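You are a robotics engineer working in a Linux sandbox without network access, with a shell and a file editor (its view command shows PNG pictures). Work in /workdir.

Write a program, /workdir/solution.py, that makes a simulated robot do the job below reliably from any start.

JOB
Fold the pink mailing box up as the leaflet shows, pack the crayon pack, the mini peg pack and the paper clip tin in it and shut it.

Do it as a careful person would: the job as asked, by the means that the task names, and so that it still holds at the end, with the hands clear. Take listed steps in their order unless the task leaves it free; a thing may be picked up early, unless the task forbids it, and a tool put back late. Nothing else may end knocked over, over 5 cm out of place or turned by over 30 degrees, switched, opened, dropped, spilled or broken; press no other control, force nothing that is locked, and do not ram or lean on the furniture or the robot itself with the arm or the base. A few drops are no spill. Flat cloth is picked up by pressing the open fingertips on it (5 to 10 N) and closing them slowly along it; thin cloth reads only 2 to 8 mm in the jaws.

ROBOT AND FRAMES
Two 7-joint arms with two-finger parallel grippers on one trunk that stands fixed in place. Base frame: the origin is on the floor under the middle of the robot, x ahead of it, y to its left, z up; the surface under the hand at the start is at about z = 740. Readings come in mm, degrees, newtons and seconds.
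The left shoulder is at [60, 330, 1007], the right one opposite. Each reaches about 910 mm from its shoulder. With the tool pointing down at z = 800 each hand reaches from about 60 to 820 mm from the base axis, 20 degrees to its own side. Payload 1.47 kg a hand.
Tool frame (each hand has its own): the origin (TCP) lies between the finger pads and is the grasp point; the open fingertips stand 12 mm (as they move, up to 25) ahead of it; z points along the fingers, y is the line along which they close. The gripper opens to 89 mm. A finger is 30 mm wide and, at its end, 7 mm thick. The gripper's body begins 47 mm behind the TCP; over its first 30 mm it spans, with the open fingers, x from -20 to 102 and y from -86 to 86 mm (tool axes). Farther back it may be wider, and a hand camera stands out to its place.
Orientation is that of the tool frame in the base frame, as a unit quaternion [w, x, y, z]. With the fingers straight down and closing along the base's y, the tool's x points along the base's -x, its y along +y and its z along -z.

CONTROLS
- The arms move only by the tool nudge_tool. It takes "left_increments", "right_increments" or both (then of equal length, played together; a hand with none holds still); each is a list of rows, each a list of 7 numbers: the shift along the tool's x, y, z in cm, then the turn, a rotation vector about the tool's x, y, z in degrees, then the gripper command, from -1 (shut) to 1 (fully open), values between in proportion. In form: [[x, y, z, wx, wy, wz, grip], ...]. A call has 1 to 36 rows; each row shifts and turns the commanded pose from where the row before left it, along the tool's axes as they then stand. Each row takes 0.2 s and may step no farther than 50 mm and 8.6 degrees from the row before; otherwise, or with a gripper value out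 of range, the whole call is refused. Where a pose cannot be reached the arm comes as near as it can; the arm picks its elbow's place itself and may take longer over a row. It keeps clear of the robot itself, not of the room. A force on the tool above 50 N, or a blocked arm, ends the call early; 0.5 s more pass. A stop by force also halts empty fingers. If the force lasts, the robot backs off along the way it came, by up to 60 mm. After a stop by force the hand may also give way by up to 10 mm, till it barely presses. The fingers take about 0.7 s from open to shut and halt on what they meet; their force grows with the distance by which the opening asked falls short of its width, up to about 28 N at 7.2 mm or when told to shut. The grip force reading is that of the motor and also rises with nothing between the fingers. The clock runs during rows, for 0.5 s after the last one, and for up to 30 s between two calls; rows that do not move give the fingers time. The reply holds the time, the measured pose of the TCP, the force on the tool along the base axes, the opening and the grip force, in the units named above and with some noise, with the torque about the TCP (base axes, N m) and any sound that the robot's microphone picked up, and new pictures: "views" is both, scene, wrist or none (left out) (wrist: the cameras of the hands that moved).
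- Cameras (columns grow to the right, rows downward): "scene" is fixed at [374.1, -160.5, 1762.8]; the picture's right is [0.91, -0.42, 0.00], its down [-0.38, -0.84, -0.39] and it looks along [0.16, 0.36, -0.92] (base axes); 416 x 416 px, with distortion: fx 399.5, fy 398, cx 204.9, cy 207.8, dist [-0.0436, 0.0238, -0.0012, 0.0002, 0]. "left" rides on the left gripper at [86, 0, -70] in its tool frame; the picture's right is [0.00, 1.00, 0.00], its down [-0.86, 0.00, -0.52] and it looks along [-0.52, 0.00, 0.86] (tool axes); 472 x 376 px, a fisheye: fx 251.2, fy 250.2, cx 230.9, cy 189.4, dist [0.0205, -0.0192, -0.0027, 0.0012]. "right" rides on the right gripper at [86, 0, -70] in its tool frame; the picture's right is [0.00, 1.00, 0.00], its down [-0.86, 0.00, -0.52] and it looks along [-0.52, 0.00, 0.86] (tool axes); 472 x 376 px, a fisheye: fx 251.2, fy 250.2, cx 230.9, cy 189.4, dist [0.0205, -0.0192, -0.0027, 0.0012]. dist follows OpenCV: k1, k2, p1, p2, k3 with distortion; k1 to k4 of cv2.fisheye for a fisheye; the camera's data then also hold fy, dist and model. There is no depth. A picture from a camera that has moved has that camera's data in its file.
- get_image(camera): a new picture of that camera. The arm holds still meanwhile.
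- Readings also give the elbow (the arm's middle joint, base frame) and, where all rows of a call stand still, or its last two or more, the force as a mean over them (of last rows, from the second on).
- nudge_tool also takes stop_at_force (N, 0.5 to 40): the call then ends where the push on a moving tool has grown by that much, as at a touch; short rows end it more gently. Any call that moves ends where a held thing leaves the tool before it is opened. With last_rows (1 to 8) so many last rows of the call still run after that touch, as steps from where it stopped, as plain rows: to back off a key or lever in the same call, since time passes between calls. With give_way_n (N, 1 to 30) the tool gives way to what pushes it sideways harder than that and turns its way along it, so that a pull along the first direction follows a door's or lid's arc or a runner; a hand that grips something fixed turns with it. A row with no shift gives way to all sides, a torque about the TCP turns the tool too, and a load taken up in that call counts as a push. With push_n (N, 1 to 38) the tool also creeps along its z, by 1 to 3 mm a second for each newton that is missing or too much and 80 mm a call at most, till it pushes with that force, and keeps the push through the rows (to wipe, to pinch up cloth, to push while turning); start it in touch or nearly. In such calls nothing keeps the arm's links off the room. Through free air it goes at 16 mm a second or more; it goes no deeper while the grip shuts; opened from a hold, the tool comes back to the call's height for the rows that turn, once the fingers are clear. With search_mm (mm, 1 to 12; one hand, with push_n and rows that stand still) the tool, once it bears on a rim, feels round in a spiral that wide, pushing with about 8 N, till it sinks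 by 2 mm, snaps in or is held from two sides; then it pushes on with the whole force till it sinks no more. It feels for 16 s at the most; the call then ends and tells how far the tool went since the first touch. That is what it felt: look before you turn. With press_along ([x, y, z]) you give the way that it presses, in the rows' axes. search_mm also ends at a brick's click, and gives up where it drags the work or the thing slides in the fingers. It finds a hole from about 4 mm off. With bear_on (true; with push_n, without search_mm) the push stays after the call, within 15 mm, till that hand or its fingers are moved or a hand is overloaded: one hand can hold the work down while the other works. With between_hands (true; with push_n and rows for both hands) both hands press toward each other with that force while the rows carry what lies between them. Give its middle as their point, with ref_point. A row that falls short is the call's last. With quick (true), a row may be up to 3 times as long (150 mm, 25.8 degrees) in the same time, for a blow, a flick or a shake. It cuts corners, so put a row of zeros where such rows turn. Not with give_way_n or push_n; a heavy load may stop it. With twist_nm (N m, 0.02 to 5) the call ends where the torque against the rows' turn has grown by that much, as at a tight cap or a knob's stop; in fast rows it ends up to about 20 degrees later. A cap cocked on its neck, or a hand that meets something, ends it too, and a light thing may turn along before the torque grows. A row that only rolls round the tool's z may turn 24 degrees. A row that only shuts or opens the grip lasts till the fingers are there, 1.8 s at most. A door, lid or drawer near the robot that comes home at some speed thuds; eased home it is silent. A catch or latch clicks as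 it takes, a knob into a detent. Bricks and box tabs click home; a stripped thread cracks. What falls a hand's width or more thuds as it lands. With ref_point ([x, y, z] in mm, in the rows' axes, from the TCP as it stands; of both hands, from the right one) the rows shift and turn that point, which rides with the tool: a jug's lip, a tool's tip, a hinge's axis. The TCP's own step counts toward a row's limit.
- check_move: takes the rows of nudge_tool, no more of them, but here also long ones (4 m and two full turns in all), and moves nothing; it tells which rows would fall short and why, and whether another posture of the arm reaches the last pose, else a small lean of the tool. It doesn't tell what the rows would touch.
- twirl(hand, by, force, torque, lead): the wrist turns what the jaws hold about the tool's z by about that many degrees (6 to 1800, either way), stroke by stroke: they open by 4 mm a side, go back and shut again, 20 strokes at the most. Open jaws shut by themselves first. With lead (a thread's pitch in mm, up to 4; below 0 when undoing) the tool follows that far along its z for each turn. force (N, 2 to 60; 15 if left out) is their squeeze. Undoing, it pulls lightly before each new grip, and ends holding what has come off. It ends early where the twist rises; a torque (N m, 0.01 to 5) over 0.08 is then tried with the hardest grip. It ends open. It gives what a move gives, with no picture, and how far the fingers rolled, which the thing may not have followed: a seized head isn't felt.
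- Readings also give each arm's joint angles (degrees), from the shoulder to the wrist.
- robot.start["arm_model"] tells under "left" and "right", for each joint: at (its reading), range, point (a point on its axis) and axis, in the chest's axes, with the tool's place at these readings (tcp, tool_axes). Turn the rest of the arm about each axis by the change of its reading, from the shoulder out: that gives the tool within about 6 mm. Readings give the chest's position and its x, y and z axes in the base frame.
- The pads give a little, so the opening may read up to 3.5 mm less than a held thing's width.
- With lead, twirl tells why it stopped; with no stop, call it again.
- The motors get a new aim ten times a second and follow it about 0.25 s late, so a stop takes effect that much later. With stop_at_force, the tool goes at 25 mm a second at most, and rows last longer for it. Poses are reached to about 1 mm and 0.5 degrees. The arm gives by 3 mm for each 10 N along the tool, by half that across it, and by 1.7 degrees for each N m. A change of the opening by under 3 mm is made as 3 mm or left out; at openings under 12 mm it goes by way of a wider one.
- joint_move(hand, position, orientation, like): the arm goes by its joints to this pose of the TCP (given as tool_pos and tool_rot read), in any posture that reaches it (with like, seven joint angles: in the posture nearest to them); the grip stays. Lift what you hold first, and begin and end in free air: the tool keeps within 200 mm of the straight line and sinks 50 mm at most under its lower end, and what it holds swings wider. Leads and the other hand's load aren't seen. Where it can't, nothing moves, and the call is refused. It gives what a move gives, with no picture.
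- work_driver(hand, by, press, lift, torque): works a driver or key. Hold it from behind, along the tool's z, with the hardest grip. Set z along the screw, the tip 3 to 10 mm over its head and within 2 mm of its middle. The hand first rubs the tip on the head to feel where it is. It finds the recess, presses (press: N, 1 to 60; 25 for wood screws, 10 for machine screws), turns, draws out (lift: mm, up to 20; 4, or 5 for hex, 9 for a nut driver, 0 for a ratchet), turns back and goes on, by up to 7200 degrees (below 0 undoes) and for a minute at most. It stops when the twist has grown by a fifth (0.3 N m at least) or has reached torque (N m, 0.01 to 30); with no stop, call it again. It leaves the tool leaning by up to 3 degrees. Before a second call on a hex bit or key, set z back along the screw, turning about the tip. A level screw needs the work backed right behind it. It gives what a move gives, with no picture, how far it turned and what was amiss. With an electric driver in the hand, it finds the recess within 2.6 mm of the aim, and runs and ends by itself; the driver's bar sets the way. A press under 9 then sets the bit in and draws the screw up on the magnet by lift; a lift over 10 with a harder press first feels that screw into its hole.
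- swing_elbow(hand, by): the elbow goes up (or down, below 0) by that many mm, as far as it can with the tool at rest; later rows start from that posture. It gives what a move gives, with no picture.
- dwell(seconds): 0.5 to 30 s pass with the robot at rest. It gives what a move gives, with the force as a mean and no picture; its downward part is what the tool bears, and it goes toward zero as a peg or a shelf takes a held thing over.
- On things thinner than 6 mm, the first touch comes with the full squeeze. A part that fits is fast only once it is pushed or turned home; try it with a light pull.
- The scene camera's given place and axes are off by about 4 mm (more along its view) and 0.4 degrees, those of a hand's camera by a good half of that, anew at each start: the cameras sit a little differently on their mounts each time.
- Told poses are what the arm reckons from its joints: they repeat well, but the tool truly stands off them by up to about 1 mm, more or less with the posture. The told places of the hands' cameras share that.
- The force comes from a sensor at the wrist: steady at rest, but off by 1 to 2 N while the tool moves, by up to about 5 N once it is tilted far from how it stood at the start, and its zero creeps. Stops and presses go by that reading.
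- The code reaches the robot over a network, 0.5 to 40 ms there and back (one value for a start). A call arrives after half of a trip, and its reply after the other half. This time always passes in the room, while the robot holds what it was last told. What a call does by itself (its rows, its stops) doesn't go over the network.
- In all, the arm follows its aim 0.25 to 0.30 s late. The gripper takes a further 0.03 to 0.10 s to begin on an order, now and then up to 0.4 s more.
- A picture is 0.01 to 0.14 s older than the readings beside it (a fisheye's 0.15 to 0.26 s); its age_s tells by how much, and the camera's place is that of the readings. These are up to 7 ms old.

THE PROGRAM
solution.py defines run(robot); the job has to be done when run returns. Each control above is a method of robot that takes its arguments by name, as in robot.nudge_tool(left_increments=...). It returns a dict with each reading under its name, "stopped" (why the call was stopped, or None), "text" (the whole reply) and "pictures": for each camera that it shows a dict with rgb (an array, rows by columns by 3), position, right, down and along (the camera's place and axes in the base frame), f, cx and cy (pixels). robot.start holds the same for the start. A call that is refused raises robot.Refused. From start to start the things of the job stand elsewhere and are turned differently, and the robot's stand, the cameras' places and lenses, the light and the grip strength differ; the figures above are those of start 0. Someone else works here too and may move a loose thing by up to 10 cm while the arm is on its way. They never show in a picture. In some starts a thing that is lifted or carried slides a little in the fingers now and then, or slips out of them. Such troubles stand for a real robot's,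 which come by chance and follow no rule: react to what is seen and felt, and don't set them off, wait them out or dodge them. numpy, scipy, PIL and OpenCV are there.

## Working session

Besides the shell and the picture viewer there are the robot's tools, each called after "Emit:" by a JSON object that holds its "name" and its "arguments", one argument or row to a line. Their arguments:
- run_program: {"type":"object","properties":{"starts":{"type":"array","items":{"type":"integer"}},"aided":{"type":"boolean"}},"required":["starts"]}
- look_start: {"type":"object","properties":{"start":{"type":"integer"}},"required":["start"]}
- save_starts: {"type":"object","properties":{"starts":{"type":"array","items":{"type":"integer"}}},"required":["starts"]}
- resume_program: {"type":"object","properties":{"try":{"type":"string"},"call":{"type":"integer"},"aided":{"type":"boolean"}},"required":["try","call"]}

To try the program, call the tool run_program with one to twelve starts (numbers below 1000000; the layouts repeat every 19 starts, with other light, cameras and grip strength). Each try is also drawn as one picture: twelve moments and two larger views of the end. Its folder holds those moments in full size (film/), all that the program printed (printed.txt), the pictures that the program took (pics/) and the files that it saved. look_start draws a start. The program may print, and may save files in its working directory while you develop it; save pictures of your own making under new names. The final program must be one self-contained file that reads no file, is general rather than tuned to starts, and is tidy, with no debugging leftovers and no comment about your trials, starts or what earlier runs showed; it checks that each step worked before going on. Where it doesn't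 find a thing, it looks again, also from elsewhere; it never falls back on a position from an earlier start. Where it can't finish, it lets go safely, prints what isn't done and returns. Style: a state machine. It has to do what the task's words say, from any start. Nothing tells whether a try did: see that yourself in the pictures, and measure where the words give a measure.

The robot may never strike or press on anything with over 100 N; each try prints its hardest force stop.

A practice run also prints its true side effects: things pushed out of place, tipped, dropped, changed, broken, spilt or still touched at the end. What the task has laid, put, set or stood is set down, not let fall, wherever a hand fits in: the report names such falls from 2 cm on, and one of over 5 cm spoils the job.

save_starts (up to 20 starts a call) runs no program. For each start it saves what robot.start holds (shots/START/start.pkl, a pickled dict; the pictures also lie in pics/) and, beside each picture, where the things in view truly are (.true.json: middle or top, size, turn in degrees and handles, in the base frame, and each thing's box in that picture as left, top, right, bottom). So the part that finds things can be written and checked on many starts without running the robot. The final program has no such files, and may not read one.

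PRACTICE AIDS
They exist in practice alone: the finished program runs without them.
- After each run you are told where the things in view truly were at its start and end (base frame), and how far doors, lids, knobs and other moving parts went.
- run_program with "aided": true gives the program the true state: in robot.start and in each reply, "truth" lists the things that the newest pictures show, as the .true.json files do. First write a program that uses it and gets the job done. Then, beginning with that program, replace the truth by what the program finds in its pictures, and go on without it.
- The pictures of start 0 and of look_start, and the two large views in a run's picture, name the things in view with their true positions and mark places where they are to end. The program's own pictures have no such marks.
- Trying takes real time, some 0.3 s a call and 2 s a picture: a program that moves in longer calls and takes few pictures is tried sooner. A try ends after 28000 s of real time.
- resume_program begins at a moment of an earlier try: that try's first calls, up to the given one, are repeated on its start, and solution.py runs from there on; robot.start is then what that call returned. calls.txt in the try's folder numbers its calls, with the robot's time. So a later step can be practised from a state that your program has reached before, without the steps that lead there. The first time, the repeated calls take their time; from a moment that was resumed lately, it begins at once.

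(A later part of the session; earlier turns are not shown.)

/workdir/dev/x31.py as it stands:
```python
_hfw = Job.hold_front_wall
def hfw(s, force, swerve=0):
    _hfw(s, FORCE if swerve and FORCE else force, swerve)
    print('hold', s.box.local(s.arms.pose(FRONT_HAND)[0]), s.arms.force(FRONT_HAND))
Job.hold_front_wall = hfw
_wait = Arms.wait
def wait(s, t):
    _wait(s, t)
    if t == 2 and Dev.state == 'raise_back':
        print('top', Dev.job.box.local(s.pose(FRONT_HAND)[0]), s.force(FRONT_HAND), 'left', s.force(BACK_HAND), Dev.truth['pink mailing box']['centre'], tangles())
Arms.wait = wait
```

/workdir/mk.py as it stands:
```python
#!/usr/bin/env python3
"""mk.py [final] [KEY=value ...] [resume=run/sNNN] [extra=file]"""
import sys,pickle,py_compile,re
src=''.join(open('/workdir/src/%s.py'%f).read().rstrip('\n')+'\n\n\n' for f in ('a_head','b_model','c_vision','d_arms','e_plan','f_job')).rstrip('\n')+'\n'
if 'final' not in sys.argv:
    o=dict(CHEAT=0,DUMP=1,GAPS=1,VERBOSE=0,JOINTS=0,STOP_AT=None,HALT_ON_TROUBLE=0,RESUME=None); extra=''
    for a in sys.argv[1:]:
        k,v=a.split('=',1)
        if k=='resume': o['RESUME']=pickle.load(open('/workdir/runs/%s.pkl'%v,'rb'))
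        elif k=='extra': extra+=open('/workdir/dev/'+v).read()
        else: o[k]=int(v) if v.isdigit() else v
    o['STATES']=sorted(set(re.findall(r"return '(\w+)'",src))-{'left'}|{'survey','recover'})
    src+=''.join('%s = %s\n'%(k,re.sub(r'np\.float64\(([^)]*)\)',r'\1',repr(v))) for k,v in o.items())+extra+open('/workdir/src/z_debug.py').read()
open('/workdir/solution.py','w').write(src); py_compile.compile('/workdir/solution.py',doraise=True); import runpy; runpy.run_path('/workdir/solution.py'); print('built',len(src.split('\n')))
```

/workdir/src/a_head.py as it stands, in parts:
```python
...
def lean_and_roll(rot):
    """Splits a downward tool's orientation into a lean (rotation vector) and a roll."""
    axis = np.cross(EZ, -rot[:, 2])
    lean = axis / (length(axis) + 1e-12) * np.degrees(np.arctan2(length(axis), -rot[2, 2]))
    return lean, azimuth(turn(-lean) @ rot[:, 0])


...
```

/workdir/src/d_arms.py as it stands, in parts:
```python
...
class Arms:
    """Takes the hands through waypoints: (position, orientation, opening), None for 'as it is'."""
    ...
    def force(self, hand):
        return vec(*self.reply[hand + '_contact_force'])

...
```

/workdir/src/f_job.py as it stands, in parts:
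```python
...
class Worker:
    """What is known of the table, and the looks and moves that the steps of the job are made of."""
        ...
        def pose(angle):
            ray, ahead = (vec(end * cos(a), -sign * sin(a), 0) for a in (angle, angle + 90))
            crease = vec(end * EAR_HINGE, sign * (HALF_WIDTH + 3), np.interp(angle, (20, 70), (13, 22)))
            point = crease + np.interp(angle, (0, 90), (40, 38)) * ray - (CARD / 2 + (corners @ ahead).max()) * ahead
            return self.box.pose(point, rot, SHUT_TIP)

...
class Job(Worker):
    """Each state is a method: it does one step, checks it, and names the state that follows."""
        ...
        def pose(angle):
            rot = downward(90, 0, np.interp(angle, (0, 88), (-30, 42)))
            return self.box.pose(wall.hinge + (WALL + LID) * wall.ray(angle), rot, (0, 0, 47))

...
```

```bash
cd /workdir && cat src/z_debug.py; cat src/d_arms.py; cat dev/mont.py; cat dev/pm.py
```

```text
# ======== development harness (not part of the final program)
import pickle, time, traceback
np.set_printoptions(precision=1, suppress=True, linewidth=200)
TN = {'right side': side(1), 'left side': side(-1), 'right front ear': ear(1, 1), 'left front ear': ear(1, -1), 'right back ear': ear(-1, 1),
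      'left back ear': ear(-1, -1), 'right lid wing': wing(1), 'left lid wing': wing(-1), 'lid flap': 'flap', 'lid': 'lid', 'back wall': 'back wall',
      'front wall': 'front wall', 'wall top': 'wall top', 'inner wall': 'inner wall'}
def ab(n): return ''.join(w[0] for w in n.split()).upper() + (n[-2] if n[-1] == '1' else '')
class Dev:
    joints = {}; truth = {}; fresh = set(); calls = 0; dumps = 0; job = None; log = None; clock = 0; state = ''; asked = []
def say(*a, loud=False):
    line = ' '.join(str(x) for x in (Dev.calls, *a))
    open('log.txt', 'a').write(line + '\n')
    if loud: print(line)
class Spy:
    def __init__(s, r):
        s.r = r; s.start = r.start; s.Refused = r.Refused; s.note(r.start)
    def note(s, rep):
        Dev.clock = rep.get('clock', Dev.clock)
        if rep.get('truth'):
            Dev.fresh = set()
            for t in rep['truth']:
                n = t['name'].replace('pink mailing box ', ''); Dev.truth[n] = t; Dev.fresh.add(n)
        for h in OTHER:
            if h + '_joint angles' in rep:
                j = vec(*rep[h + '_joint angles']); old = Dev.joints.get(h)
                if JOINTS and (old is None or np.abs(j - old)[:6].max() > JOINTS):
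                    Dev.joints[h] = j; say('      J', h[0], j.astype(int), 'tcp', vec(*rep[h + '_tool_pos']).astype(int), 'elbow', vec(*rep[h + '_elbow']).astype(int))
        for l in rep['text'].split('\n'):
            if 'heard' in l: say('   ', l[:80])
        if rep.get('stopped') and 'as was asked' not in rep['stopped']: say('    STOP', rep['stopped'][:70], *(('|', *[x for h in OTHER for x in (h[0], Dev.job.box.local(vec(*rep[h + '_tool_pos'])).astype(int), (vec(*rep[h + '_contact_force']) @ Dev.job.box.axes).astype(int), rep[h + '_width'])]) if 'left the tool' not in rep['stopped'] and Dev.job.box else ()))
        return rep
    def __getattr__(s, n):
        def f(**kw):
            Dev.calls += 1
            return s.note(getattr(s.r, n)(**kw))
        return f
def true_box():
    T = Dev.truth; t = T['pink mailing box']; c = vec(*t['centre'][:2]); th = t['yaw'] - 90
    ref = {'right side': (0, 86.5), 'left side': (0, -86.5), 'back wall': (-66.5, 0), 'front wall': (66.5, 0)}
    if abs(T.get('back wall', {}).get('now', 9)) < 1.5:
        ref['lid'] = (-120, 0)
        if abs(T.get('lid', {}).get('now', 9)) < 1.5: ref['lid flap'] = (-242, 0)
    P = [(ref[n], T[n]['pivot'][:2]) for n in ref if n in Dev.fresh] + [((0, 0), c)]
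    if len(P) >= 3:
        A = np.array([p[0] for p in P], float); Q = np.array([p[1] for p in P], float); a = A - A.mean(0); q = Q - Q.mean(0)
        th = np.degrees(np.arctan2((a[:, 0] * q[:, 1] - a[:, 1] * q[:, 0]).sum(), (a * q).sum()))
        c = Q.mean(0) - turn(th * EZ)[:2, :2] @ A.mean(0)
    return Frame(*c, th), {TN[n]: T[n]['now'] for n in TN if n in T}
def tangles(): return ' '.join('%s=%.0f' % (ab(n), a) for n, a in true_box()[1].items() if abs(a) > 1.5)
def pack_pic(p):
    return dict(data={k: (np.asarray(v) if k == 'rgb' else v) for k, v in p.data.items()}, hands=p.hands, mount=p.camera.mount.copy(), white=p.camera.white, cam=id(p.camera))
_pi = Picture.__init__
def _pinit(s, data, camera, hands):
    _pi(s, data, camera, hands); s.hands = hands
Picture.__init__ = _pinit
_measure = Worker.measure
def measure(s, pictures, *a, **kw):
    changed = set(s.unsure)
    before = (*s.box.origin[:2], s.box.angle), dict(s.angles); pics = [pack_pic(p) for p in pictures]; err = None
    try: _measure(s, pictures, *a, **kw)
    except Trouble as e: err = e
    Dev.dumps += 1
    if 'pink mailing box' in Dev.truth:
        tb, ta = true_box()
        if DUMP: pickle.dump(dict(pics=pics, locked=set(s.locked), before=before, changed=changed, args=(a[:1], {k: v for k, v in kw.items() if k != 'cameras'}), state=Dev.state, box=(*tb.origin[:2], tb.angle), angles=ta), open('m%02d.pkl' % Dev.dumps, 'wb'))
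        e = np.r_[tb.local(s.box.origin)[:2], wrap(s.box.angle - tb.angle)]
        bad = ['%s %.0f/%.0f' % (ab(n), s.angles.get(n, 0), v) for n, v in ta.items() if abs(s.angles.get(n, 0) - v) > 4 or n in changed]
        say(' m%02d' % Dev.dumps, 'err', e, 'moved', Frame(*before[0]).local(tb.origin)[:2], '%.1f' % wrap(tb.angle - before[0][2]), *bad, err or '')
        if CHEAT:
            s.box = tb; s.unsure = set(); s.angles = {n: v for n, v in ta.items() if abs(v) > 3 or n in s.angles}; return
    else:
        if DUMP: pickle.dump(dict(pics=pics, locked=set(s.locked), before=before, changed=changed, args=(a[:1], {k: v for k, v in kw.items() if k != 'cameras'}), state=Dev.state, box=(*s.box.origin[:2], s.box.angle), angles=dict(s.angles)), open('m%02d.pkl' % Dev.dumps, 'wb'))
        say(' m%02d' % Dev.dumps, s.box.origin[:2], '%.1f' % s.box.angle, *['%s=%.0f' % (ab(n), v) for n, v in s.angles.items()], err or '')
    if err: raise err
Worker.measure = measure
_spot = Worker.spot
def spot(s, pictures, thing, around=(550, 0), span=640):
    Dev.asked = []; before = thing.frame; floor = thing.floor
    r = _spot(s, pictures, thing, around, span); t = Dev.truth.get(thing.name) if thing.name in Dev.fresh or span > 200 else None
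    if DUMP and span < 200: pickle.dump(dict(pics=[pack_pic(p) for p in pictures], thing=thing.name, around=around, span=span, floor=floor, fallen=thing.fallen, truth=t), open('t%03d.pkl' % Dev.calls, 'wb'))
    if span < 200 or thing.fallen or not r:
        sc = {}
        for n, x in Dev.asked: sc[n] = max(sc.get(n, -9), x)
        box = s.box or Frame(0, 0, 0)
        say('  look' if span < 200 else '  far', thing.name[:6], *['%s %.2f' % x for x in sc.items()], 'miss %.0f' % length(thing.frame.origin - before.origin) if r and before else 'NOT SEEN', 'up %.0f%s' % (thing.raised, 'W' * int(thing.wedged)) if thing.fallen else '',
            *(('err', thing.frame.origin[:2] - t['centre'][:2], 0 if thing.round else round(wrap(thing.frame.angle - t['yaw'], 180)), 'in box', box.local(vec(*t['centre'])), 'tilt', t['tilt']) if t and thing.frame else ('at', thing.frame and box.local(thing.frame.origin)[:2])))
    return r
Worker.spot = spot
def spy_finder(name):
    f = globals()[name]
    def g(*a):
        r = f(*a); Dev.asked.append((name[5:], r[0])); return r
    globals()[name] = g
for _n in ('find_label', 'find_disc', 'find_patch'): spy_finder(_n)
_scoop = Worker.scoop
def scoop(s, fold, *a):
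    p = s.arms.push; first = []
    def push(hand, *b, **k):
        p(hand, *b, **k)
        if not first: first.append(1); say('  scoop', ab(fold.name), '%.1f' % ((fold.beside(s.box)[0] - s.arms.pose(hand)[0]) @ s.box.axes @ fold.panel.ray(0)))
    s.arms.push = push
    try: _scoop(s, fold, *a)
    finally: del s.arms.push
Worker.scoop = scoop
_move = Arms.move
def move(s, hand, way, step=48, angle=8.4, **kw):
    tr = s.divide(hand, way, step, angle); o = OTHER[hand]; B = (*s.pose(o), s.width(o))
    near = [x for x in tr[::3] + tr[-1:] if length(x[0] - B[0]) < 200]
    if near and GAPS:
        g = min(hand_gap(x, B) for x in near)
        if g < 8: say('    GAP', hand, round(g))
    r = _move(s, hand, way, step, angle, **kw)
    off = length(s.pose(hand)[0] - tr[-1][0])
    if VERBOSE or (off > 22 and not r and 'push_n' not in kw) or (off > 6 and not r and 'push_n' not in kw and (length(s.force(hand)) > 8 or reach_left(hand, *tr[-1][:2]) < 30)) or (length(s.force(hand)) > 20 and 'push_n' not in kw):
        b = Dev.job.box or Frame(0, 0, 0)
        say('    ', hand[0], b.local(s.pose(hand)[0]), 'off %.0f' % off, 'F', s.force(hand) @ b.axes, 'w', s.width(hand), tangles() if VERBOSE and 'pink mailing box' in Dev.truth else '')
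        if off > 6 and not r and "push_n" not in kw and length(s.force(hand)) < 8 and (off > 20 or reach_left(hand, *tr[-1][:2]) < 30): say('       ', [int(x) for x in s.reply[hand + '_joint angles']], 'reach %.0f' % reach_left(hand, *tr[-1][:2]), s.reply['text'].split('clock')[0][:500].replace('\n', ' '))
    return r
Arms.move = move
def save_state(job):
    d = dict(box=job.box and (*job.box.origin[:2], job.box.angle), leaflet=job.leaflet and (*job.leaflet.origin[:2], job.leaflet.angle), edge=job.edge and (*job.edge.origin[:2], job.edge.angle),
             angles=job.angles, holds=job.holds, things=[(t.frame and (*t.frame.origin[:2], t.frame.angle), t.floor) for t in job.things], packed=[t.packed for t in job.things], task=job.task, unsure=sorted(job.unsure), locked=sorted(job.locked),
             cams={h: (c.mount.tolist(), None if c.white is None else c.white.tolist()) for h, c in job.arms.cameras.items()},
             widths={h: job.arms.aim[h][2] for h in OTHER}, state=Dev.state, calls=Dev.calls, truth=Dev.truth)
    pickle.dump(d, open('s%03d.pkl' % Dev.calls, 'wb'))
def load_state(job, d):
    job.box, job.leaflet, job.edge = (Frame(*d[k]) if d[k] else None for k in ('box', 'leaflet', 'edge')); job.angles = d['angles']; job.holds = d['holds']
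    for t, (f, fl) in zip(job.things, d['things']): t.frame, t.floor = f and Frame(*f), fl
    for t, p in zip(job.things, d.get('packed', ())): t.packed = p
    job.task = d.get('task', d['state']); job.unsure = set(d.get('unsure', ())); job.locked = set(d.get('locked', ()))
    for h, (m, w) in d['cams'].items():
        job.arms.cameras[h].mount = np.array(m); job.arms.cameras[h].white = w and np.array(w, np.float32); job.arms.aim[h] = (*job.arms.aim[h][:2], d['widths'][h])
    Dev.calls = d['calls']; Dev.truth = {**d['truth'], **Dev.truth}
class Halt(Exception): pass
def wrap_state(name):
    f = getattr(Job, name)
    def g(s):
        if RESUME and Dev.job is None:
            Dev.job = s; load_state(s, RESUME); return RESUME['state']
        Dev.job = s; Dev.state = name
        if name == STOP_AT: raise Halt
        if DUMP: save_state(s)
        say('==', name, 't=%d' % Dev.clock, tangles() if 'pink mailing box' in Dev.truth else '')
        try: return f(s)
        except Trouble as e:
            say('TROUBLE', name, e)
            if HALT_ON_TROUBLE: raise Halt
            raise
    setattr(Job, name, g)
for _n in STATES: wrap_state(_n)
_run = run
def run(robot):
    try: _run(Spy(robot))
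    except Halt: pass
    say('END', Dev.state, 't=%d' % Dev.clock, tangles() if 'pink mailing box' in Dev.truth else '', loud=True)
# ----------------------------------------------------------------------------------------- arms

HOME_JOINTS = [3, -16, 1, 112, 0, 84, 94]
STILL = (None, None, None)


def wrist_roll(hand, position, rot):
    """About what the arm's last joint reads in this pose; it must not pass 175 either way."""
    return wrap(SIDE[hand] * (lean_and_roll(rot)[1] - azimuth(position - SHOULDER[hand])))


def glide(hand, start, end, via=(), step=45):
    """Poses from `start` to `end`, rolling the way round that the wrist's range allows."""
    corners = np.array([start[0], *via, end[0]])
    marks = np.r_[0, np.cumsum(length(np.diff(corners, axis=0)) + 1e-6)]
    (first_lean, first_roll), (last_lean, _) = lean_and_roll(start[1]), lean_and_roll(end[1])
    roll = (azimuth(end[0] - SHOULDER[hand]) - azimuth(start[0] - SHOULDER[hand])
            + SIDE[hand] * (wrist_roll(hand, *end[:2]) - wrist_roll(hand, *start[:2])))
    count = int(max(marks[-1] / step, np.hypot(roll, length(last_lean - first_lean)) / 7.8)) + 1
    return [(vec(*[np.interp(t * marks[-1], marks, column) for column in corners.T]),
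             turn(first_lean + (last_lean - first_lean) * t) @ downward(first_roll + roll * t))
            for t in np.linspace(0, 1, count + 1)]


class Arms:
    """Takes the hands through waypoints: (position, orientation, opening), None for 'as it is'."""

    def __init__(self, robot):
        self.robot, self.reply = robot, robot.start
        self.cameras = {hand: Camera() for hand in OTHER}
        self.aim = {hand: (*self.pose(hand), self.width(hand)) for hand in OTHER}

    def pose(self, hand):
        w, x, y, z = self.reply[hand + '_tool_rot']
        return vec(*self.reply[hand + '_tool_pos']), Rotation.from_quat([x, y, z, w]).as_matrix()

    def width(self, hand):
        return self.reply[hand + '_width']

    def force(self, hand):
        return vec(*self.reply[hand + '_contact_force'])

    def take_pose_as_aim(self, hand):
        self.aim[hand] = (*self.pose(hand), self.aim[hand][2])

    def divide(self, hand, way, step, angle):
        """The way in single rows."""
        last, track = self.aim[hand], []
        for waypoint in way:
            position, rot, width = (old if new is None else new for old, new in zip(last, (*waypoint, None)))
            rotation = turn_between(last[1], rot)
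            count = max(1, int(np.ceil(max(length(position - last[0]) / step, length(rotation) / angle) - 1e-6)))
            track += [(last[0] + (position - last[0]) * t, last[1] @ turn(rotation * t), width)
                      for t in np.arange(1, count + 1) / count]
            last = position, rot, width
        return track

    def move(self, hand, way, step=48, angle=8.4, carrying=False, **options):
        """Follows the way; tells whether the touch asked for with stop_at_force ended it."""
        while way:
            track, last, rows = self.divide(hand, way, step, angle), self.aim[hand], []
            for position, rot, width in track[:36]:
                row = [*((position - last[0]) @ last[1] / 10), *turn_between(last[1], rot), min(width / 44.5 - 1, 1)]
                rows.append([float(value) for value in row])
                last = position, rot, width
            self.reply = self.robot.nudge_tool(**{hand + '_increments': rows}, **options)
            self.aim[hand], way, why = last, track[36:], self.reply['stopped']
            astray = length(self.pose(hand)[0] - last[0]) > 2 and length(self.force(hand)) < 2.5
            if why or astray or 'push_n' in options:
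                self.take_pose_as_aim(hand)
            if why and 'as was asked' in why:
                return True
            if why and ('left the tool' not in why or carrying):
                raise Trouble(why)
            if why:
                way = track[int(why.split('row ')[1].split()[0]) - 1:]
        return False

    def arrive(self, hand, way, **options):
        """Follows a way through free air and comes to rest at its end."""
        goal = self.divide(hand, way, 48, 8.4)[-1][0]
        self.move(hand, list(way) + [STILL] * 2, **options)
        self.take_pose_as_aim(hand)
        if length(self.pose(hand)[0] - goal) > 25:
            raise Trouble('the %s hand does not get there' % hand)

    def shift(self, hand, by, width=None, **options):
        return self.move(hand, [(self.aim[hand][0] + by, None, width)], **options)

    def grip(self, hand, width):
        """Sets the opening and gives what it reads then."""
        self.move(hand, [(None, None, width)] * 4)
        return self.width(hand)

    def push(self, hand, way, force, direction, **options):
        along = [float(value) for value in direction @ self.aim[hand][1]]
        self.move(hand, way, push_n=force, press_along=along, **options)

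    def unwind(self, hand, position, rot):
        """Goes by the joints to a pose high over the table, into the arm's roomiest posture."""
        x, y, z, w = Rotation.from_matrix(rot).as_quat().tolist()
        self.reply = self.robot.joint_move(hand=hand, position=position.tolist(), orientation=[w, x, y, z],
                                           like=HOME_JOINTS)
        self.take_pose_as_aim(hand)
        if self.reply['stopped']:
            raise Trouble(self.reply['stopped'])

    def wound_up(self, hand):
        """Whether the arm has slipped into a posture that leaves its joints little room."""
        joints = self.reply[hand + '_joint angles']
        return joints[5] < -15 or abs(joints[4]) > 150 or max(abs(joints[0]), abs(joints[2])) > 130

    def wait(self, seconds):
        self.reply = self.robot.dwell(seconds=seconds)

    def look(self, hand):
        data = self.robot.get_image(camera=hand)['pictures'][hand]
        return Picture(data, self.cameras[hand], [(*self.pose(each), self.width(each)) for each in OTHER])


import sys,glob,cv2,numpy as np
tiles=[]
for d in sorted(glob.glob('/workdir/runs/%s*'%sys.argv[1])):
    p=sorted(glob.glob(d+'/pics/*.png'))
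    pair=[]
    for f in (p[-8],p[-1]):
        im=cv2.imread(f)[100:376,86:386]
        pair.append(cv2.resize(im,(250,230),interpolation=cv2.INTER_AREA))
    t=np.vstack(pair); cv2.putText(t,d.split('start')[1],(4,18),0,0.6,(0,255,255),2); tiles.append(t)
n=5 if len(tiles)<=10 else 6
while len(tiles)%n: tiles.append(np.zeros_like(tiles[0]))
cv2.imwrite('/workdir/v/mont_%s.png'%sys.argv[1],np.vstack([np.hstack(tiles[i:i+n]) for i in range(0,len(tiles),n)]))
import sys
from PIL import Image, ImageDraw
run=sys.argv[1]; ps=sys.argv[2:]; n=3 if len(ps)<=9 else 4
W,H=(472,376) if n==3 else (378,300)
m=Image.new('RGB',(W*n,H*((len(ps)+n-1)//n)))
for i,p in enumerate(ps):
    r,p=p.split(':') if ':' in p else (run,p)
    im=Image.open(f'runs/{r}/pics/{p}.png').convert('RGB').resize((W,H)); ImageDraw.Draw(im).text((5,5),r+' '+p,fill=(255,255,0)); m.paste(im,(i%n*W,i//n*H))
m.save('v/a.png')
```

```bash
cd /workdir && ./mk.py STOP_AT=pack HALT_ON_TROUBLE=1 resume=100_start154/s273 extra=x31.py FORCE=0; ls runs/099_start155 runs/099_start155/pics | head -40; cat runs/099_start155/printed.txt; sed -n 1,70p runs/099_start155/calls.txt | cut -c1-200
```

```text
built 1964
runs/099_start155:
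calls.txt
film
film.png
pics
printed.txt
solution.py

runs/099_start155/pics:
000_left.json
000_left.png
000_right.json
000_right.png
000_scene.json
000_scene.png
006_left.json
006_left.png
007_right.json
007_right.png
013_left.json
013_left.png
014_right.json
014_right.png
018_right.json
018_right.png
021_right.json
021_right.png
023_right.json
023_right.png
028_left.json
028_left.png
030_left.json
030_left.png
033_left.json
033_left.png
037_left.json
037_left.png
038_right.json
038_right.png
056_left.json
Could not fold the first side up: stopped in row 4 (right hand): the force on the tool passed its limit at 50 N (the readings are from after the stop); the commanded pose is now the measured one.
The box is folded, packed and shut.
1 2.2 s joint_move
2 3.4 s nudge_tool
3 8.7 s joint_move
4 9.9 s nudge_tool
5 9.9 s get_image
6 9.9 s get_image
7 11.4 s joint_move
8 12.5 s nudge_tool
9 13.8 s joint_move
10 14.9 s nudge_tool
11 14.9 s get_image
12 15.0 s get_image
13 31.0 s nudge_tool
14 33.6 s nudge_tool
15 33.6 s get_image
16 38.4 s nudge_tool
17 38.4 s get_image
18 43.2 s nudge_tool
19 43.2 s get_image
20 50.2 s nudge_tool
21 57.8 s nudge_tool
22 57.8 s get_image
23 62.5 s nudge_tool
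24 62.5 s get_image
25 67.3 s nudge_tool
26 67.4 s get_image
27 73.0 s nudge_tool
28 76.0 s nudge_tool
29 76.0 s get_image
30 76.0 s get_image
31 78.8 s nudge_tool
32 79.5 s nudge_tool
33 80.9 s nudge_tool
34 82.2 s nudge_tool
35 83.5 s nudge_tool
36 84.3 s nudge_tool
37 86.5 s nudge_tool
38 89.8 s nudge_tool
39 91.2 s joint_move
40 92.4 s nudge_tool
41 94.9 s nudge_tool
42 96.2 s joint_move
43 97.4 s nudge_tool
44 97.4 s get_image
45 97.4 s get_image
46 107.5 s nudge_tool
47 110.7 s nudge_tool
48 110.7 s get_image
49 110.7 s get_image
50 113.6 s nudge_tool
51 114.3 s nudge_tool
52 115.7 s nudge_tool
53 117.1 s nudge_tool
54 118.4 s nudge_tool
55 122.8 s nudge_tool
56 122.8 s get_image
57 122.8 s get_image
58 125.6 s nudge_tool
59 126.4 s nudge_tool
60 127.7 s nudge_tool
61 129.6 s nudge_tool
62 131.4 s nudge_tool
63 133.1 s nudge_tool
64 134.9 s nudge_tool
65 136.2 s nudge_tool
66 138.0 s nudge_tool
67 141.9 s nudge_tool
68 148.4 s dwell
69 150.6 s nudge_tool
70 154.4 s nudge_tool
```

Emit:
{"name": "resume_program", "arguments": {
  "try": "100_start154",
  "call": 273,
  "aided": true
}}

```text
start 154: the program ran to its end; ended at 656 s after 33 calls; force stops 0; side effects: none; picture: runs/106_start154/film.png
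truly, at the start (base frame, mm): pink mailing box middle [573.0, 132.0, 741.0], turned 7.0 degrees; crayon pack middle [728.0, -230.0, 748.0], turned -30.0 degrees; pink mailing box inside top [573.0, 134.0, 743.0], turned 7.0 degrees; mini peg pack middle [802.0, 112.0, 748.0], turned 176.0 degrees; paper clip tin middle [769.0, -43.0, 748.0], turned 158.0 degrees; pink mailing box lid middle [550.0, 312.0, 741.0], turned to -0.0 degrees (shut 90.0, open 0.0); pink mailing box lid flap middle [540.0, 395.0, 741.0], turned to 0.0 degrees (shut 90.0, open 0.0); pink mailing box right lid wing middle [651.0, 328.0, 741.0], turned to 0.0 degrees (shut 90.0, open 0.0); pink mailing box back wall middle [561.0, 225.0, 741.0], turned to -0.0 degrees (shut 90.0, open 0.0); pink mailing box left lid wing middle [449.0, 303.0, 741.0], turned to 0.0 degrees (shut 90.0, open 0.0); pink mailing box right back ear middle [674.0, 238.0, 741.0], turned to 0.0 degrees (shut 90.0, open 0.0); pink mailing box left back ear middle [449.0, 210.0, 741.0], turned to 0.0 degrees (shut 90.0, open 0.0); pink mailing box right side middle [685.0, 146.0, 741.0], turned to -0.0 degrees (shut 90.0, open 0.0); pink mailing box left side middle [461.0, 118.0, 741.0], turned to -0.0 degrees (shut 90.0, open 0.0); pink mailing box left front ear middle [472.0, 26.0, 741.0], turned to -0.0 degrees (shut 90.0, open 0.0); pink mailing box inner wall middle [592.0, -19.0, 741.0], turned to -0.0 degrees (shut 90.0, open 0.0)
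truly, at the end (base frame, mm): pink mailing box middle [478.0, -45.0, 741.0], turned -1.0 degrees; crayon pack middle [728.0, -230.0, 748.0], turned -30.0 degrees; pink mailing box inside top [478.0, -43.0, 743.0], turned -1.0 degrees; mini peg pack middle [802.0, 112.0, 748.0], turned 176.0 degrees; paper clip tin middle [769.0, -43.0, 748.0], turned 158.0 degrees; pink mailing box wall top middle [477.0, -108.0, 794.0], turned to 92.3 degrees (shut 90.0, open 0.0); pink mailing box right side middle [564.0, -47.0, 768.0], turned to 90.8 degrees (shut 90.0, open 0.0); pink mailing box inner wall middle [477.0, -105.0, 768.0], turned to 86.9 degrees (shut 90.0, open 0.0); pink mailing box right back ear middle [536.0, 17.0, 768.0], turned to 90.9 degrees (shut 90.0, open 0.0); pink mailing box front wall middle [477.0, -112.0, 768.0], turned to 89.5 degrees (shut 90.0, open 0.0); pink mailing box right lid wing middle [563.0, 108.0, 822.0], turned to 92.3 degrees (shut 90.0, open 0.0); pink mailing box back wall middle [480.0, 44.0, 756.0], turned to 32.8 degrees (shut 90.0, open 0.0); pink mailing box lid flap middle [483.0, 174.0, 859.0], turned to 45.2 degrees (shut 90.0, open 0.0); pink mailing box left back ear middle [423.0, 19.0, 768.0], turned to 90.9 degrees (shut 90.0, open 0.0); pink mailing box left side middle [392.0, -43.0, 768.0], turned to 90.5 degrees (shut 90.0, open 0.0); pink mailing box lid middle [482.0, 118.0, 804.0], turned to 0.1 degrees (shut 90.0, open 0.0)
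truly, parts that move: pink mailing box lid turns from 90 (shut) to 0 (open) degrees: -0 at the start, -0 to 11.3 on the way, 0.1 at the end; pink mailing box lid flap turns from 90 (shut) to 0 (open) degrees: 0 at the start, 0 to 59.1 on the way, 45.2 at the end; pink mailing box right lid wing turns from 90 (shut) to 0 (open) degrees: 0 at the start, 0 to 92.4 on the way, 92.3 at the end; pink mailing box back wall turns from 90 (shut) to 0 (open) degrees: -0 at the start, -0.1 to 33.3 on the way, 32.8 at the end; pink mailing box left lid wing turns from 90 (shut) to 0 (open) degrees: 0 at the start, 0 to 93.9 on the way, 93.9 at the end; pink mailing box right back ear turns from 90 (shut) to 0 (open) degrees: 0 at the start, 0 to 90.9 on the way, 90.9 at the end; pink mailing box left back ear turns from 90 (shut) to 0 (open) degrees: 0 at the start, 0 to 90.9 on the way, 90.9 at the end; pink mailing box right side turns from 90 (shut) to 0 (open) degrees: -0 at the start, -0 to 90.9 on the way, 90.8 at the end
hold [69.6 11.8 74.7] [-9.1 -1.8 28.6]
top [74.6 11.5 74.6] [-5.3  0.3 26.5] left [4.9 0.  1.1] [478.0, -45.0, 742.0] S+=91 S-=90 FE+=90 FE-=90 BE+=91 BE-=91 W+=92 W-=94 F=42 L=11 FW=90 WT=92 IW=87
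306 END pack t=655 S+=91 S-=90 FE+=90 FE-=90 BE+=91 BE-=91 W+=92 W-=94 F=45 BW=33 FW=90 WT=92 IW=87
```

```bash
cd /workdir && cat runs/106_start154/log.txt; python3 dev/pm.py 099_start155 037_left 038_right; ls runs/099_start155/film; cat dev/ls.sh
```

```text
273 == raise_back t=591 S+=91 S-=91 FE+=90 FE-=90 BE+=91 BE-=91 W+=92 W-=94 F=45 FW=90 WT=92 IW=87
275      r [-131.7   -6.2   38.4] off 22 F [-0.5 -0.7  1. ] w 0.0 
275         [45, 32, -2, 110, 30, 28, 109] reach 181 
279  m01 err [ 0.3 -1.3 -0.9] moved [ 4.7 -2.1] 0.9 
286  m02 err [ 1.7 -1.9 -1.7] moved [-0.6  1.3] 0.9 
289  m03 err [-1.1 -2.2 -1.3] moved [-1.9  1.9] 1.7 BE+ 89/91 BE- 92/91 F 37/45 
292  m04 err [-3.5 -1.3 -0.8] moved [0.7 2.6] 1.3 F 37/45 
306  m05 err [ 0.1 -0.8 -0.8] moved [1.9 1.5] 1.0 F 37/45 BW 32/33 
306 END pack t=655 S+=91 S-=90 FE+=90 FE-=90 BE+=91 BE-=91 W+=92 W-=94 F=45 BW=33 FW=90 WT=92 IW=87
00_0s.png
01_38s.png
02_84s.png
03_114s.png
04_148s.png
05_195s.png
06_287s.png
07_359s.png
08_448s.png
09_560s.png
10_774s.png
11_863s.png
#!/bin/bash
# one summary per start: troubles, stops, gaps, bad measurements, clicks
for d in /workdir/runs/$1*; do echo "## ${d##*/} $(tail -1 $d/log.txt | cut -c1-22) clicks@$(grep -i click $d/log.txt | awk '{printf "%s,",$1}')"; grep -E 'TROUBLE|STOP|GAP|NOT SEEN|miss [1-9][0-9]' $d/log.txt | grep -v 'left the tool;.*zzz' | sed -E 's/ +/ /g' | cut -c1-120 | head -${2:-6}; done
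```

View /workdir/v/a.png

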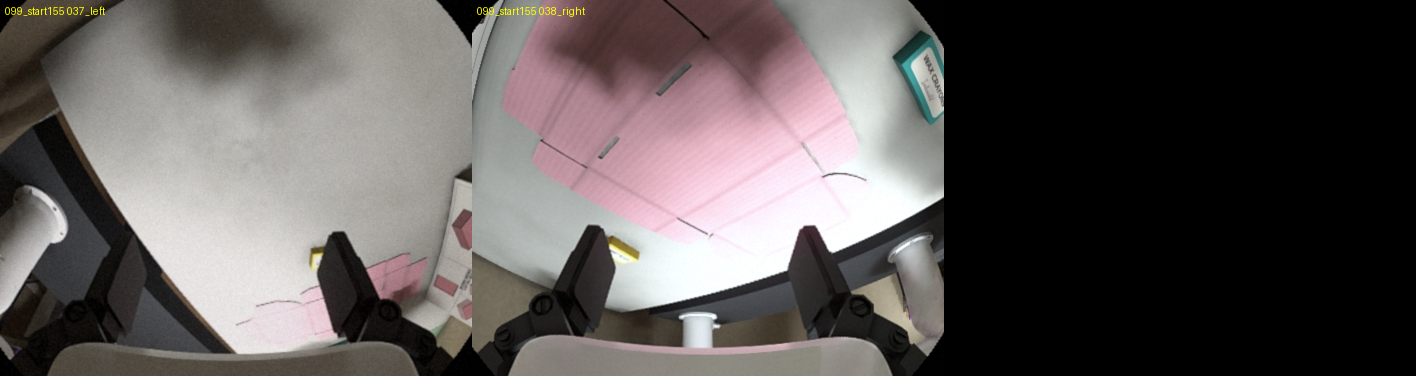

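```bash
cd /workdir && cat > dev/x32.py <<'EOF'
_push = Arms.push
def push(s, hand, way, force, direction, **k):
    try: _push(s, hand, way, force, direction, **k)
    finally: print('push', hand, force, s.pose(hand)[0], s.force(hand), lean_and_roll(s.pose(hand)[1]), [int(x) for x in s.reply[hand + '_joint angles']])
Arms.push = push
_td = Worker.touch_down
def td(s, hand, *a):
    _td(s, hand, *a); print('touch', hand, s.arms.pose(hand)[0], s.arms.force(hand))
Worker.touch_down = td
def scoop_halt(s, *a): raise Halt
Job.bend = scoop_halt
EOF
./mk.py STOP_AT=drag_blank HALT_ON_TROUBLE=1 extra=x32.py
```

```text
built 1963
```

Emit:
{"name": "run_program", "arguments": {
  "starts": [155]
}}

```text
start 155: the program ran to its end; ended at 86 s after 38 calls; force stops 0; side effects: parcel is still touched; picture: runs/107_start155/film.png
truly, at the start (base frame, mm): pink mailing box middle [575.0, -143.0, 741.0], turned 92.0 degrees; crayon pack middle [505.0, -380.0, 748.0], turned -167.0 degrees; pink mailing box inside top [573.0, -143.0, 743.0], turned 92.0 degrees; mini peg pack middle [512.0, 80.0, 748.0], turned 168.0 degrees; paper clip tin middle [637.0, -360.0, 748.0], turned 62.0 degrees; pink mailing box right back ear middle [478.0, -33.0, 741.0], turned to 0.0 degrees (shut 90.0, open 0.0); pink mailing box right lid wing middle [387.0, -48.0, 741.0], turned to 0.0 degrees (shut 90.0, open 0.0); pink mailing box right side middle [571.0, -29.0, 741.0], turned to -0.0 degrees (shut 90.0, open 0.0); pink mailing box back wall middle [482.0, -146.0, 741.0], turned to -0.0 degrees (shut 90.0, open 0.0); pink mailing box lid middle [394.0, -149.0, 741.0], turned to -0.0 degrees (shut 90.0, open 0.0); pink mailing box left back ear middle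 [486.0, -259.0, 741.0], turned to 0.0 degrees (shut 90.0, open 0.0); pink mailing box right front ear middle [663.0, -26.0, 741.0], turned to -0.0 degrees (shut 90.0, open 0.0); pink mailing box left side middle [579.0, -256.0, 741.0], turned to -0.0 degrees (shut 90.0, open 0.0); pink mailing box left lid wing middle [394.0, -251.0, 741.0], turned to 0.0 degrees (shut 90.0, open 0.0); pink mailing box lid flap middle [310.0, -152.0, 741.0], turned to 0.0 degrees (shut 90.0, open 0.0); pink mailing box front wall middle [668.0, -139.0, 741.0], turned to -0.0 degrees (shut 90.0, open 0.0)
truly, at the end (base frame, mm): pink mailing box middle [578.0, -142.0, 741.0], turned 92.0 degrees; crayon pack middle [505.0, -380.0, 748.0], turned -167.0 degrees; pink mailing box inside top [576.0, -142.0, 743.0], turned 92.0 degrees; mini peg pack middle [512.0, 80.0, 748.0], turned 168.0 degrees; paper clip tin middle [637.0, -360.0, 748.0], turned 62.0 degrees; pink mailing box left side middle [582.0, -255.0, 741.0], turned to 0.1 degrees (shut 90.0, open 0.0); pink mailing box front wall middle [671.0, -138.0, 741.0], turned to 0.0 degrees (shut 90.0, open 0.0); pink mailing box left front ear middle [675.0, -251.0, 742.0], turned to 0.0 degrees (shut 90.0, open 0.0); pink mailing box wall top middle [701.0, -137.0, 742.0], turned to -0.0 degrees (shut 90.0, open 0.0); pink mailing box inner wall middle [730.0, -136.0, 742.0], turned to -0.0 degrees (shut 90.0, open 0.0); pink mailing box back wall middle [485.0, -145.0, 742.0], turned to 0.1 degrees (shut 90.0, open 0.0); pink mailing box left back ear middle [490.0, -258.0, 742.0], turned to 0.0 degrees (shut 90.0, open 0.0); pink mailing box right side middle [573.0, -29.0, 742.0], turned to 0.0 degrees (shut 90.0, open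 0.0); pink mailing box right back ear middle [481.0, -32.0, 742.0], turned to 0.0 degrees (shut 90.0, open 0.0); pink mailing box right front ear middle [666.0, -25.0, 742.0], turned to 0.0 degrees (shut 90.0, open 0.0); pink mailing box right lid wing middle [390.0, -47.0, 742.0], turned to -0.0 degrees (shut 90.0, open 0.0)
truly, parts that move: pink mailing box right back ear turns from 90 (shut) to 0 (open) degrees: 0 at the start, 0 to 0 on the way, 0 at the end; pink mailing box right lid wing turns from 90 (shut) to 0 (open) degrees: 0 at the start, 0 to 0 on the way, -0 at the end; pink mailing box right side turns from 90 (shut) to 0 (open) degrees: -0 at the start, -0 to -0 on the way, 0 at the end; pink mailing box back wall turns from 90 (shut) to 0 (open) degrees: -0 at the start, -0 to 0.1 on the way, 0.1 at the end; pink mailing box lid turns from 90 (shut) to 0 (open) degrees: -0 at the start, -0.1 to -0 on the way, -0.1 at the end; pink mailing box left back ear turns from 90 (shut) to 0 (open) degrees: 0 at the start, 0 to 0 on the way, 0 at the end; pink mailing box right front ear turns from 90 (shut) to 0 (open) degrees: -0 at the start, -0 to -0 on the way, 0 at the end; pink mailing box left side turns from 90 (shut) to 0 (open) degrees: -0 at the start, -0 to 0.1 on the way, 0.1 at the end
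touch right [ 608.  -188.4  771.4] [-0.1 -0.1  0.3]
push right 15.0 [ 609.3 -188.   770.7] [-5.6 -1.4 16.2] (array([12.1, 13.1, -0. ]), -42.48299725015797) [-17, 46, 33, 91, -11, 59, 59]
push right 30 [ 611.  -187.3  770.5] [-11.3  -3.1  30.1] (array([12. , 12.7, -0. ]), -42.48299725015797) [-16, 46, 33, 90, -11, 59, 59]
38 END fold_first_side t=86
```

```bash
cd /workdir && cat > solution.py <<'EOF'
def run(robot):
    s = robot.start
    print(s['stopped'], s['right_tool_pos'], s['right_contact_force'], s['right_width'], s['right_joint angles'])
EOF
```

```text
(no output)
```

Emit:
{"name": "resume_program", "arguments": {
  "try": "099_start155",
  "call": 34
}}

```text
start 155: the program ran to its end; ended at 82 s after 0 calls; force stops 0; side effects: parcel is still touched; picture: runs/108_start155/film.png
truly, at the start (base frame, mm): pink mailing box middle [575.0, -143.0, 741.0], turned 92.0 degrees; crayon pack middle [505.0, -380.0, 748.0], turned -167.0 degrees; pink mailing box inside top [573.0, -143.0, 743.0], turned 92.0 degrees; mini peg pack middle [512.0, 80.0, 748.0], turned 168.0 degrees; paper clip tin middle [637.0, -360.0, 748.0], turned 62.0 degrees; pink mailing box right back ear middle [478.0, -33.0, 741.0], turned to 0.0 degrees (shut 90.0, open 0.0); pink mailing box right lid wing middle [387.0, -48.0, 741.0], turned to 0.0 degrees (shut 90.0, open 0.0); pink mailing box right side middle [571.0, -29.0, 741.0], turned to -0.0 degrees (shut 90.0, open 0.0); pink mailing box back wall middle [482.0, -146.0, 741.0], turned to -0.0 degrees (shut 90.0, open 0.0); pink mailing box lid middle [394.0, -149.0, 741.0], turned to -0.0 degrees (shut 90.0, open 0.0); pink mailing box left back ear middle [486.0, -259.0, 741.0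], turned to 0.0 degrees (shut 90.0, open 0.0); pink mailing box right front ear middle [663.0, -26.0, 741.0], turned to -0.0 degrees (shut 90.0, open 0.0); pink mailing box left side middle [579.0, -256.0, 741.0], turned to -0.0 degrees (shut 90.0, open 0.0); pink mailing box left lid wing middle [394.0, -251.0, 741.0], turned to 0.0 degrees (shut 90.0, open 0.0); pink mailing box lid flap middle [310.0, -152.0, 741.0], turned to 0.0 degrees (shut 90.0, open 0.0); pink mailing box front wall middle [668.0, -139.0, 741.0], turned to -0.0 degrees (shut 90.0, open 0.0)
truly, at the end (base frame, mm): pink mailing box middle [576.0, -142.0, 741.0], turned 92.0 degrees; crayon pack middle [505.0, -380.0, 748.0], turned -167.0 degrees; pink mailing box inside top [574.0, -142.0, 743.0], turned 92.0 degrees; mini peg pack middle [512.0, 80.0, 748.0], turned 168.0 degrees; paper clip tin middle [637.0, -360.0, 748.0], turned 62.0 degrees; pink mailing box left side middle [580.0, -255.0, 741.0], turned to 0.0 degrees (shut 90.0, open 0.0); pink mailing box front wall middle [669.0, -139.0, 741.0], turned to 0.0 degrees (shut 90.0, open 0.0); pink mailing box left front ear middle [672.0, -252.0, 741.0], turned to 0.0 degrees (shut 90.0, open 0.0); pink mailing box wall top middle [699.0, -138.0, 742.0], turned to -0.0 degrees (shut 90.0, open 0.0); pink mailing box inner wall middle [728.0, -137.0, 742.0], turned to -0.0 degrees (shut 90.0, open 0.0); pink mailing box back wall middle [483.0, -146.0, 741.0], turned to 0.0 degrees (shut 90.0, open 0.0); pink mailing box left back ear middle [487.0, -259.0, 741.0], turned to 0.0 degrees (shut 90.0, open 0.0); pink mailing box right side middle [572.0, -29.0, 742.0], turned to 0.0 degrees (shut 90.0, open 0.0); pink mailing box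 right front ear middle [664.0, -26.0, 741.0], turned to 0.0 degrees (shut 90.0, open 0.0); pink mailing box right back ear middle [479.0, -33.0, 742.0], turned to 0.0 degrees (shut 90.0, open 0.0); pink mailing box lid middle [395.0, -149.0, 742.0], turned to -0.0 degrees (shut 90.0, open 0.0)
truly, parts that move: pink mailing box right back ear turns from 90 (shut) to 0 (open) degrees: 0 at the start, 0 to 0 on the way, 0 at the end; pink mailing box right lid wing turns from 90 (shut) to 0 (open) degrees: 0 at the start, 0 to 0 on the way, 0 at the end; pink mailing box right side turns from 90 (shut) to 0 (open) degrees: -0 at the start, -0 to -0 on the way, 0 at the end; pink mailing box back wall turns from 90 (shut) to 0 (open) degrees: -0 at the start, -0 to -0 on the way, 0 at the end; pink mailing box lid turns from 90 (shut) to 0 (open) degrees: -0 at the start, -0 to -0 on the way, -0 at the end; pink mailing box left back ear turns from 90 (shut) to 0 (open) degrees: 0 at the start, 0 to 0 on the way, 0 at the end; pink mailing box right front ear turns from 90 (shut) to 0 (open) degrees: -0 at the start, -0 to -0 on the way, 0 at the end; pink mailing box left side turns from 90 (shut) to 0 (open) degrees: -0 at the start, -0 to -0 on the way, 0 at the end
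None [609.5, -188.4, 770.8] [-5.6, -1.9, 15.8] 0.0 [-16.2, 46.3, 32.8, 91.0, -10.5, 59.4, 58.6]
```

Emit:
{"name": "resume_program", "arguments": {
  "try": "099_start155",
  "call": 35
}}

```text
start 155: the program ran to its end; ended at 84 s after 0 calls; force stops 1, the hardest at 50 N; side effects: parcel is still touched; picture: runs/109_start155/film.png
truly, at the start (base frame, mm): pink mailing box middle [575.0, -143.0, 741.0], turned 92.0 degrees; crayon pack middle [505.0, -380.0, 748.0], turned -167.0 degrees; pink mailing box inside top [573.0, -143.0, 743.0], turned 92.0 degrees; mini peg pack middle [512.0, 80.0, 748.0], turned 168.0 degrees; paper clip tin middle [637.0, -360.0, 748.0], turned 62.0 degrees; pink mailing box right back ear middle [478.0, -33.0, 741.0], turned to 0.0 degrees (shut 90.0, open 0.0); pink mailing box right lid wing middle [387.0, -48.0, 741.0], turned to 0.0 degrees (shut 90.0, open 0.0); pink mailing box right side middle [571.0, -29.0, 741.0], turned to -0.0 degrees (shut 90.0, open 0.0); pink mailing box back wall middle [482.0, -146.0, 741.0], turned to -0.0 degrees (shut 90.0, open 0.0); pink mailing box lid middle [394.0, -149.0, 741.0], turned to -0.0 degrees (shut 90.0, open 0.0); pink mailing box left back ear middle [486.0, -259.0, 741.0], turned to 0.0 degrees (shut 90.0, open 0.0); pink mailing box right front ear middle [663.0, -26.0, 741.0], turned to -0.0 degrees (shut 90.0, open 0.0); pink mailing box left side middle [579.0, -256.0, 741.0], turned to -0.0 degrees (shut 90.0, open 0.0); pink mailing box left lid wing middle [394.0, -251.0, 741.0], turned to 0.0 degrees (shut 90.0, open 0.0); pink mailing box lid flap middle [310.0, -152.0, 741.0], turned to 0.0 degrees (shut 90.0, open 0.0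); pink mailing box front wall middle [668.0, -139.0, 741.0], turned to -0.0 degrees (shut 90.0, open 0.0)
truly, at the end (base frame, mm): pink mailing box middle [578.0, -142.0, 741.0], turned 92.0 degrees; crayon pack middle [505.0, -380.0, 748.0], turned -167.0 degrees; pink mailing box inside top [576.0, -142.0, 743.0], turned 92.0 degrees; mini peg pack middle [512.0, 80.0, 748.0], turned 168.0 degrees; paper clip tin middle [637.0, -360.0, 748.0], turned 62.0 degrees; pink mailing box left side middle [582.0, -255.0, 742.0], turned to 0.1 degrees (shut 90.0, open 0.0); pink mailing box front wall middle [671.0, -138.0, 742.0], turned to 0.0 degrees (shut 90.0, open 0.0); pink mailing box left front ear middle [674.0, -251.0, 742.0], turned to 0.0 degrees (shut 90.0, open 0.0); pink mailing box wall top middle [701.0, -137.0, 742.0], turned to -0.0 degrees (shut 90.0, open 0.0); pink mailing box inner wall middle [730.0, -136.0, 742.0], turned to -0.0 degrees (shut 90.0, open 0.0); pink mailing box back wall middle [484.0, -145.0, 741.0], turned to 0.0 degrees (shut 90.0, open 0.0); pink mailing box left back ear middle [489.0, -258.0, 742.0], turned to 0.0 degrees (shut 90.0, open 0.0); pink mailing box right side middle [573.0, -29.0, 742.0], turned to 0.0 degrees (shut 90.0, open 0.0); pink mailing box right front ear middle [666.0, -25.0, 742.0], turned to 0.0 degrees (shut 90.0, open 0.0); pink mailing box right back ear middle [481.0, -32.0, 742.0], turned to 0.1 degrees (shut 90.0, open 0.0); pink mailing box lid middle [397.0, -149.0, 742.0], turned to 0.0 degrees (shut 90.0, open 0.0)
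truly, parts that move: pink mailing box right back ear turns from 90 (shut) to 0 (open) degrees: 0 at the start, 0 to 0.1 on the way, 0.1 at the end; pink mailing box right lid wing turns from 90 (shut) to 0 (open) degrees: 0 at the start, 0 to 0 on the way, 0 at the end; pink mailing box right side turns from 90 (shut) to 0 (open) degrees: -0 at the start, -0 to -0 on the way, 0 at the end; pink mailing box back wall turns from 90 (shut) to 0 (open) degrees: -0 at the start, -0 to -0 on the way, 0 at the end; pink mailing box lid turns from 90 (shut) to 0 (open) degrees: -0 at the start, -0 to -0 on the way, 0 at the end; pink mailing box left back ear turns from 90 (shut) to 0 (open) degrees: 0 at the start, 0 to 0 on the way, 0 at the end; pink mailing box right front ear turns from 90 (shut) to 0 (open) degrees: -0 at the start, -0 to -0 on the way, 0 at the end; pink mailing box left side turns from 90 (shut) to 0 (open) degrees: -0 at the start, -0 to 0.1 on the way, 0.1 at the end
stopped in row 4 (right hand): the force on the tool passed its limit at 50 N (the readings are from after the stop); the commanded pose is now the measured one [611.8, -187.8, 771.1] [-1.3, -1.0, 2.7] 0.0 [-15.7, 46.4, 32.4, 90.5, -10.4, 59.6, 58.6]
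```

```bash
cd /workdir && ./mk.py final && cp solution.py dev/old/final_110.py && cp -r src dev/old/src_110 && diff dev/old/final_098.py solution.py
```

```text
built 1786
1607,1608c1607,1609
<     def hold_front_wall(self):
<         self.hold(FRONT_HAND, (54, 0, RIM - 1.5), downward(90, 0, 55), 18)
---
>     def hold_front_wall(self, force, swerve=0):
>         """Bears on the front wall's top; swerved, the fingertips lie across it and cannot slip off."""
>         self.hold(FRONT_HAND, (54, 0, RIM - 1.5), downward(90 + swerve, swerve, 55), force)
1614c1615,1616
<         self.hold_front_wall()
---
>         self.look_round()
>         self.hold_front_wall(28, 30)
1679c1681
<         self.hold_front_wall()
---
>         self.hold_front_wall(18)
```

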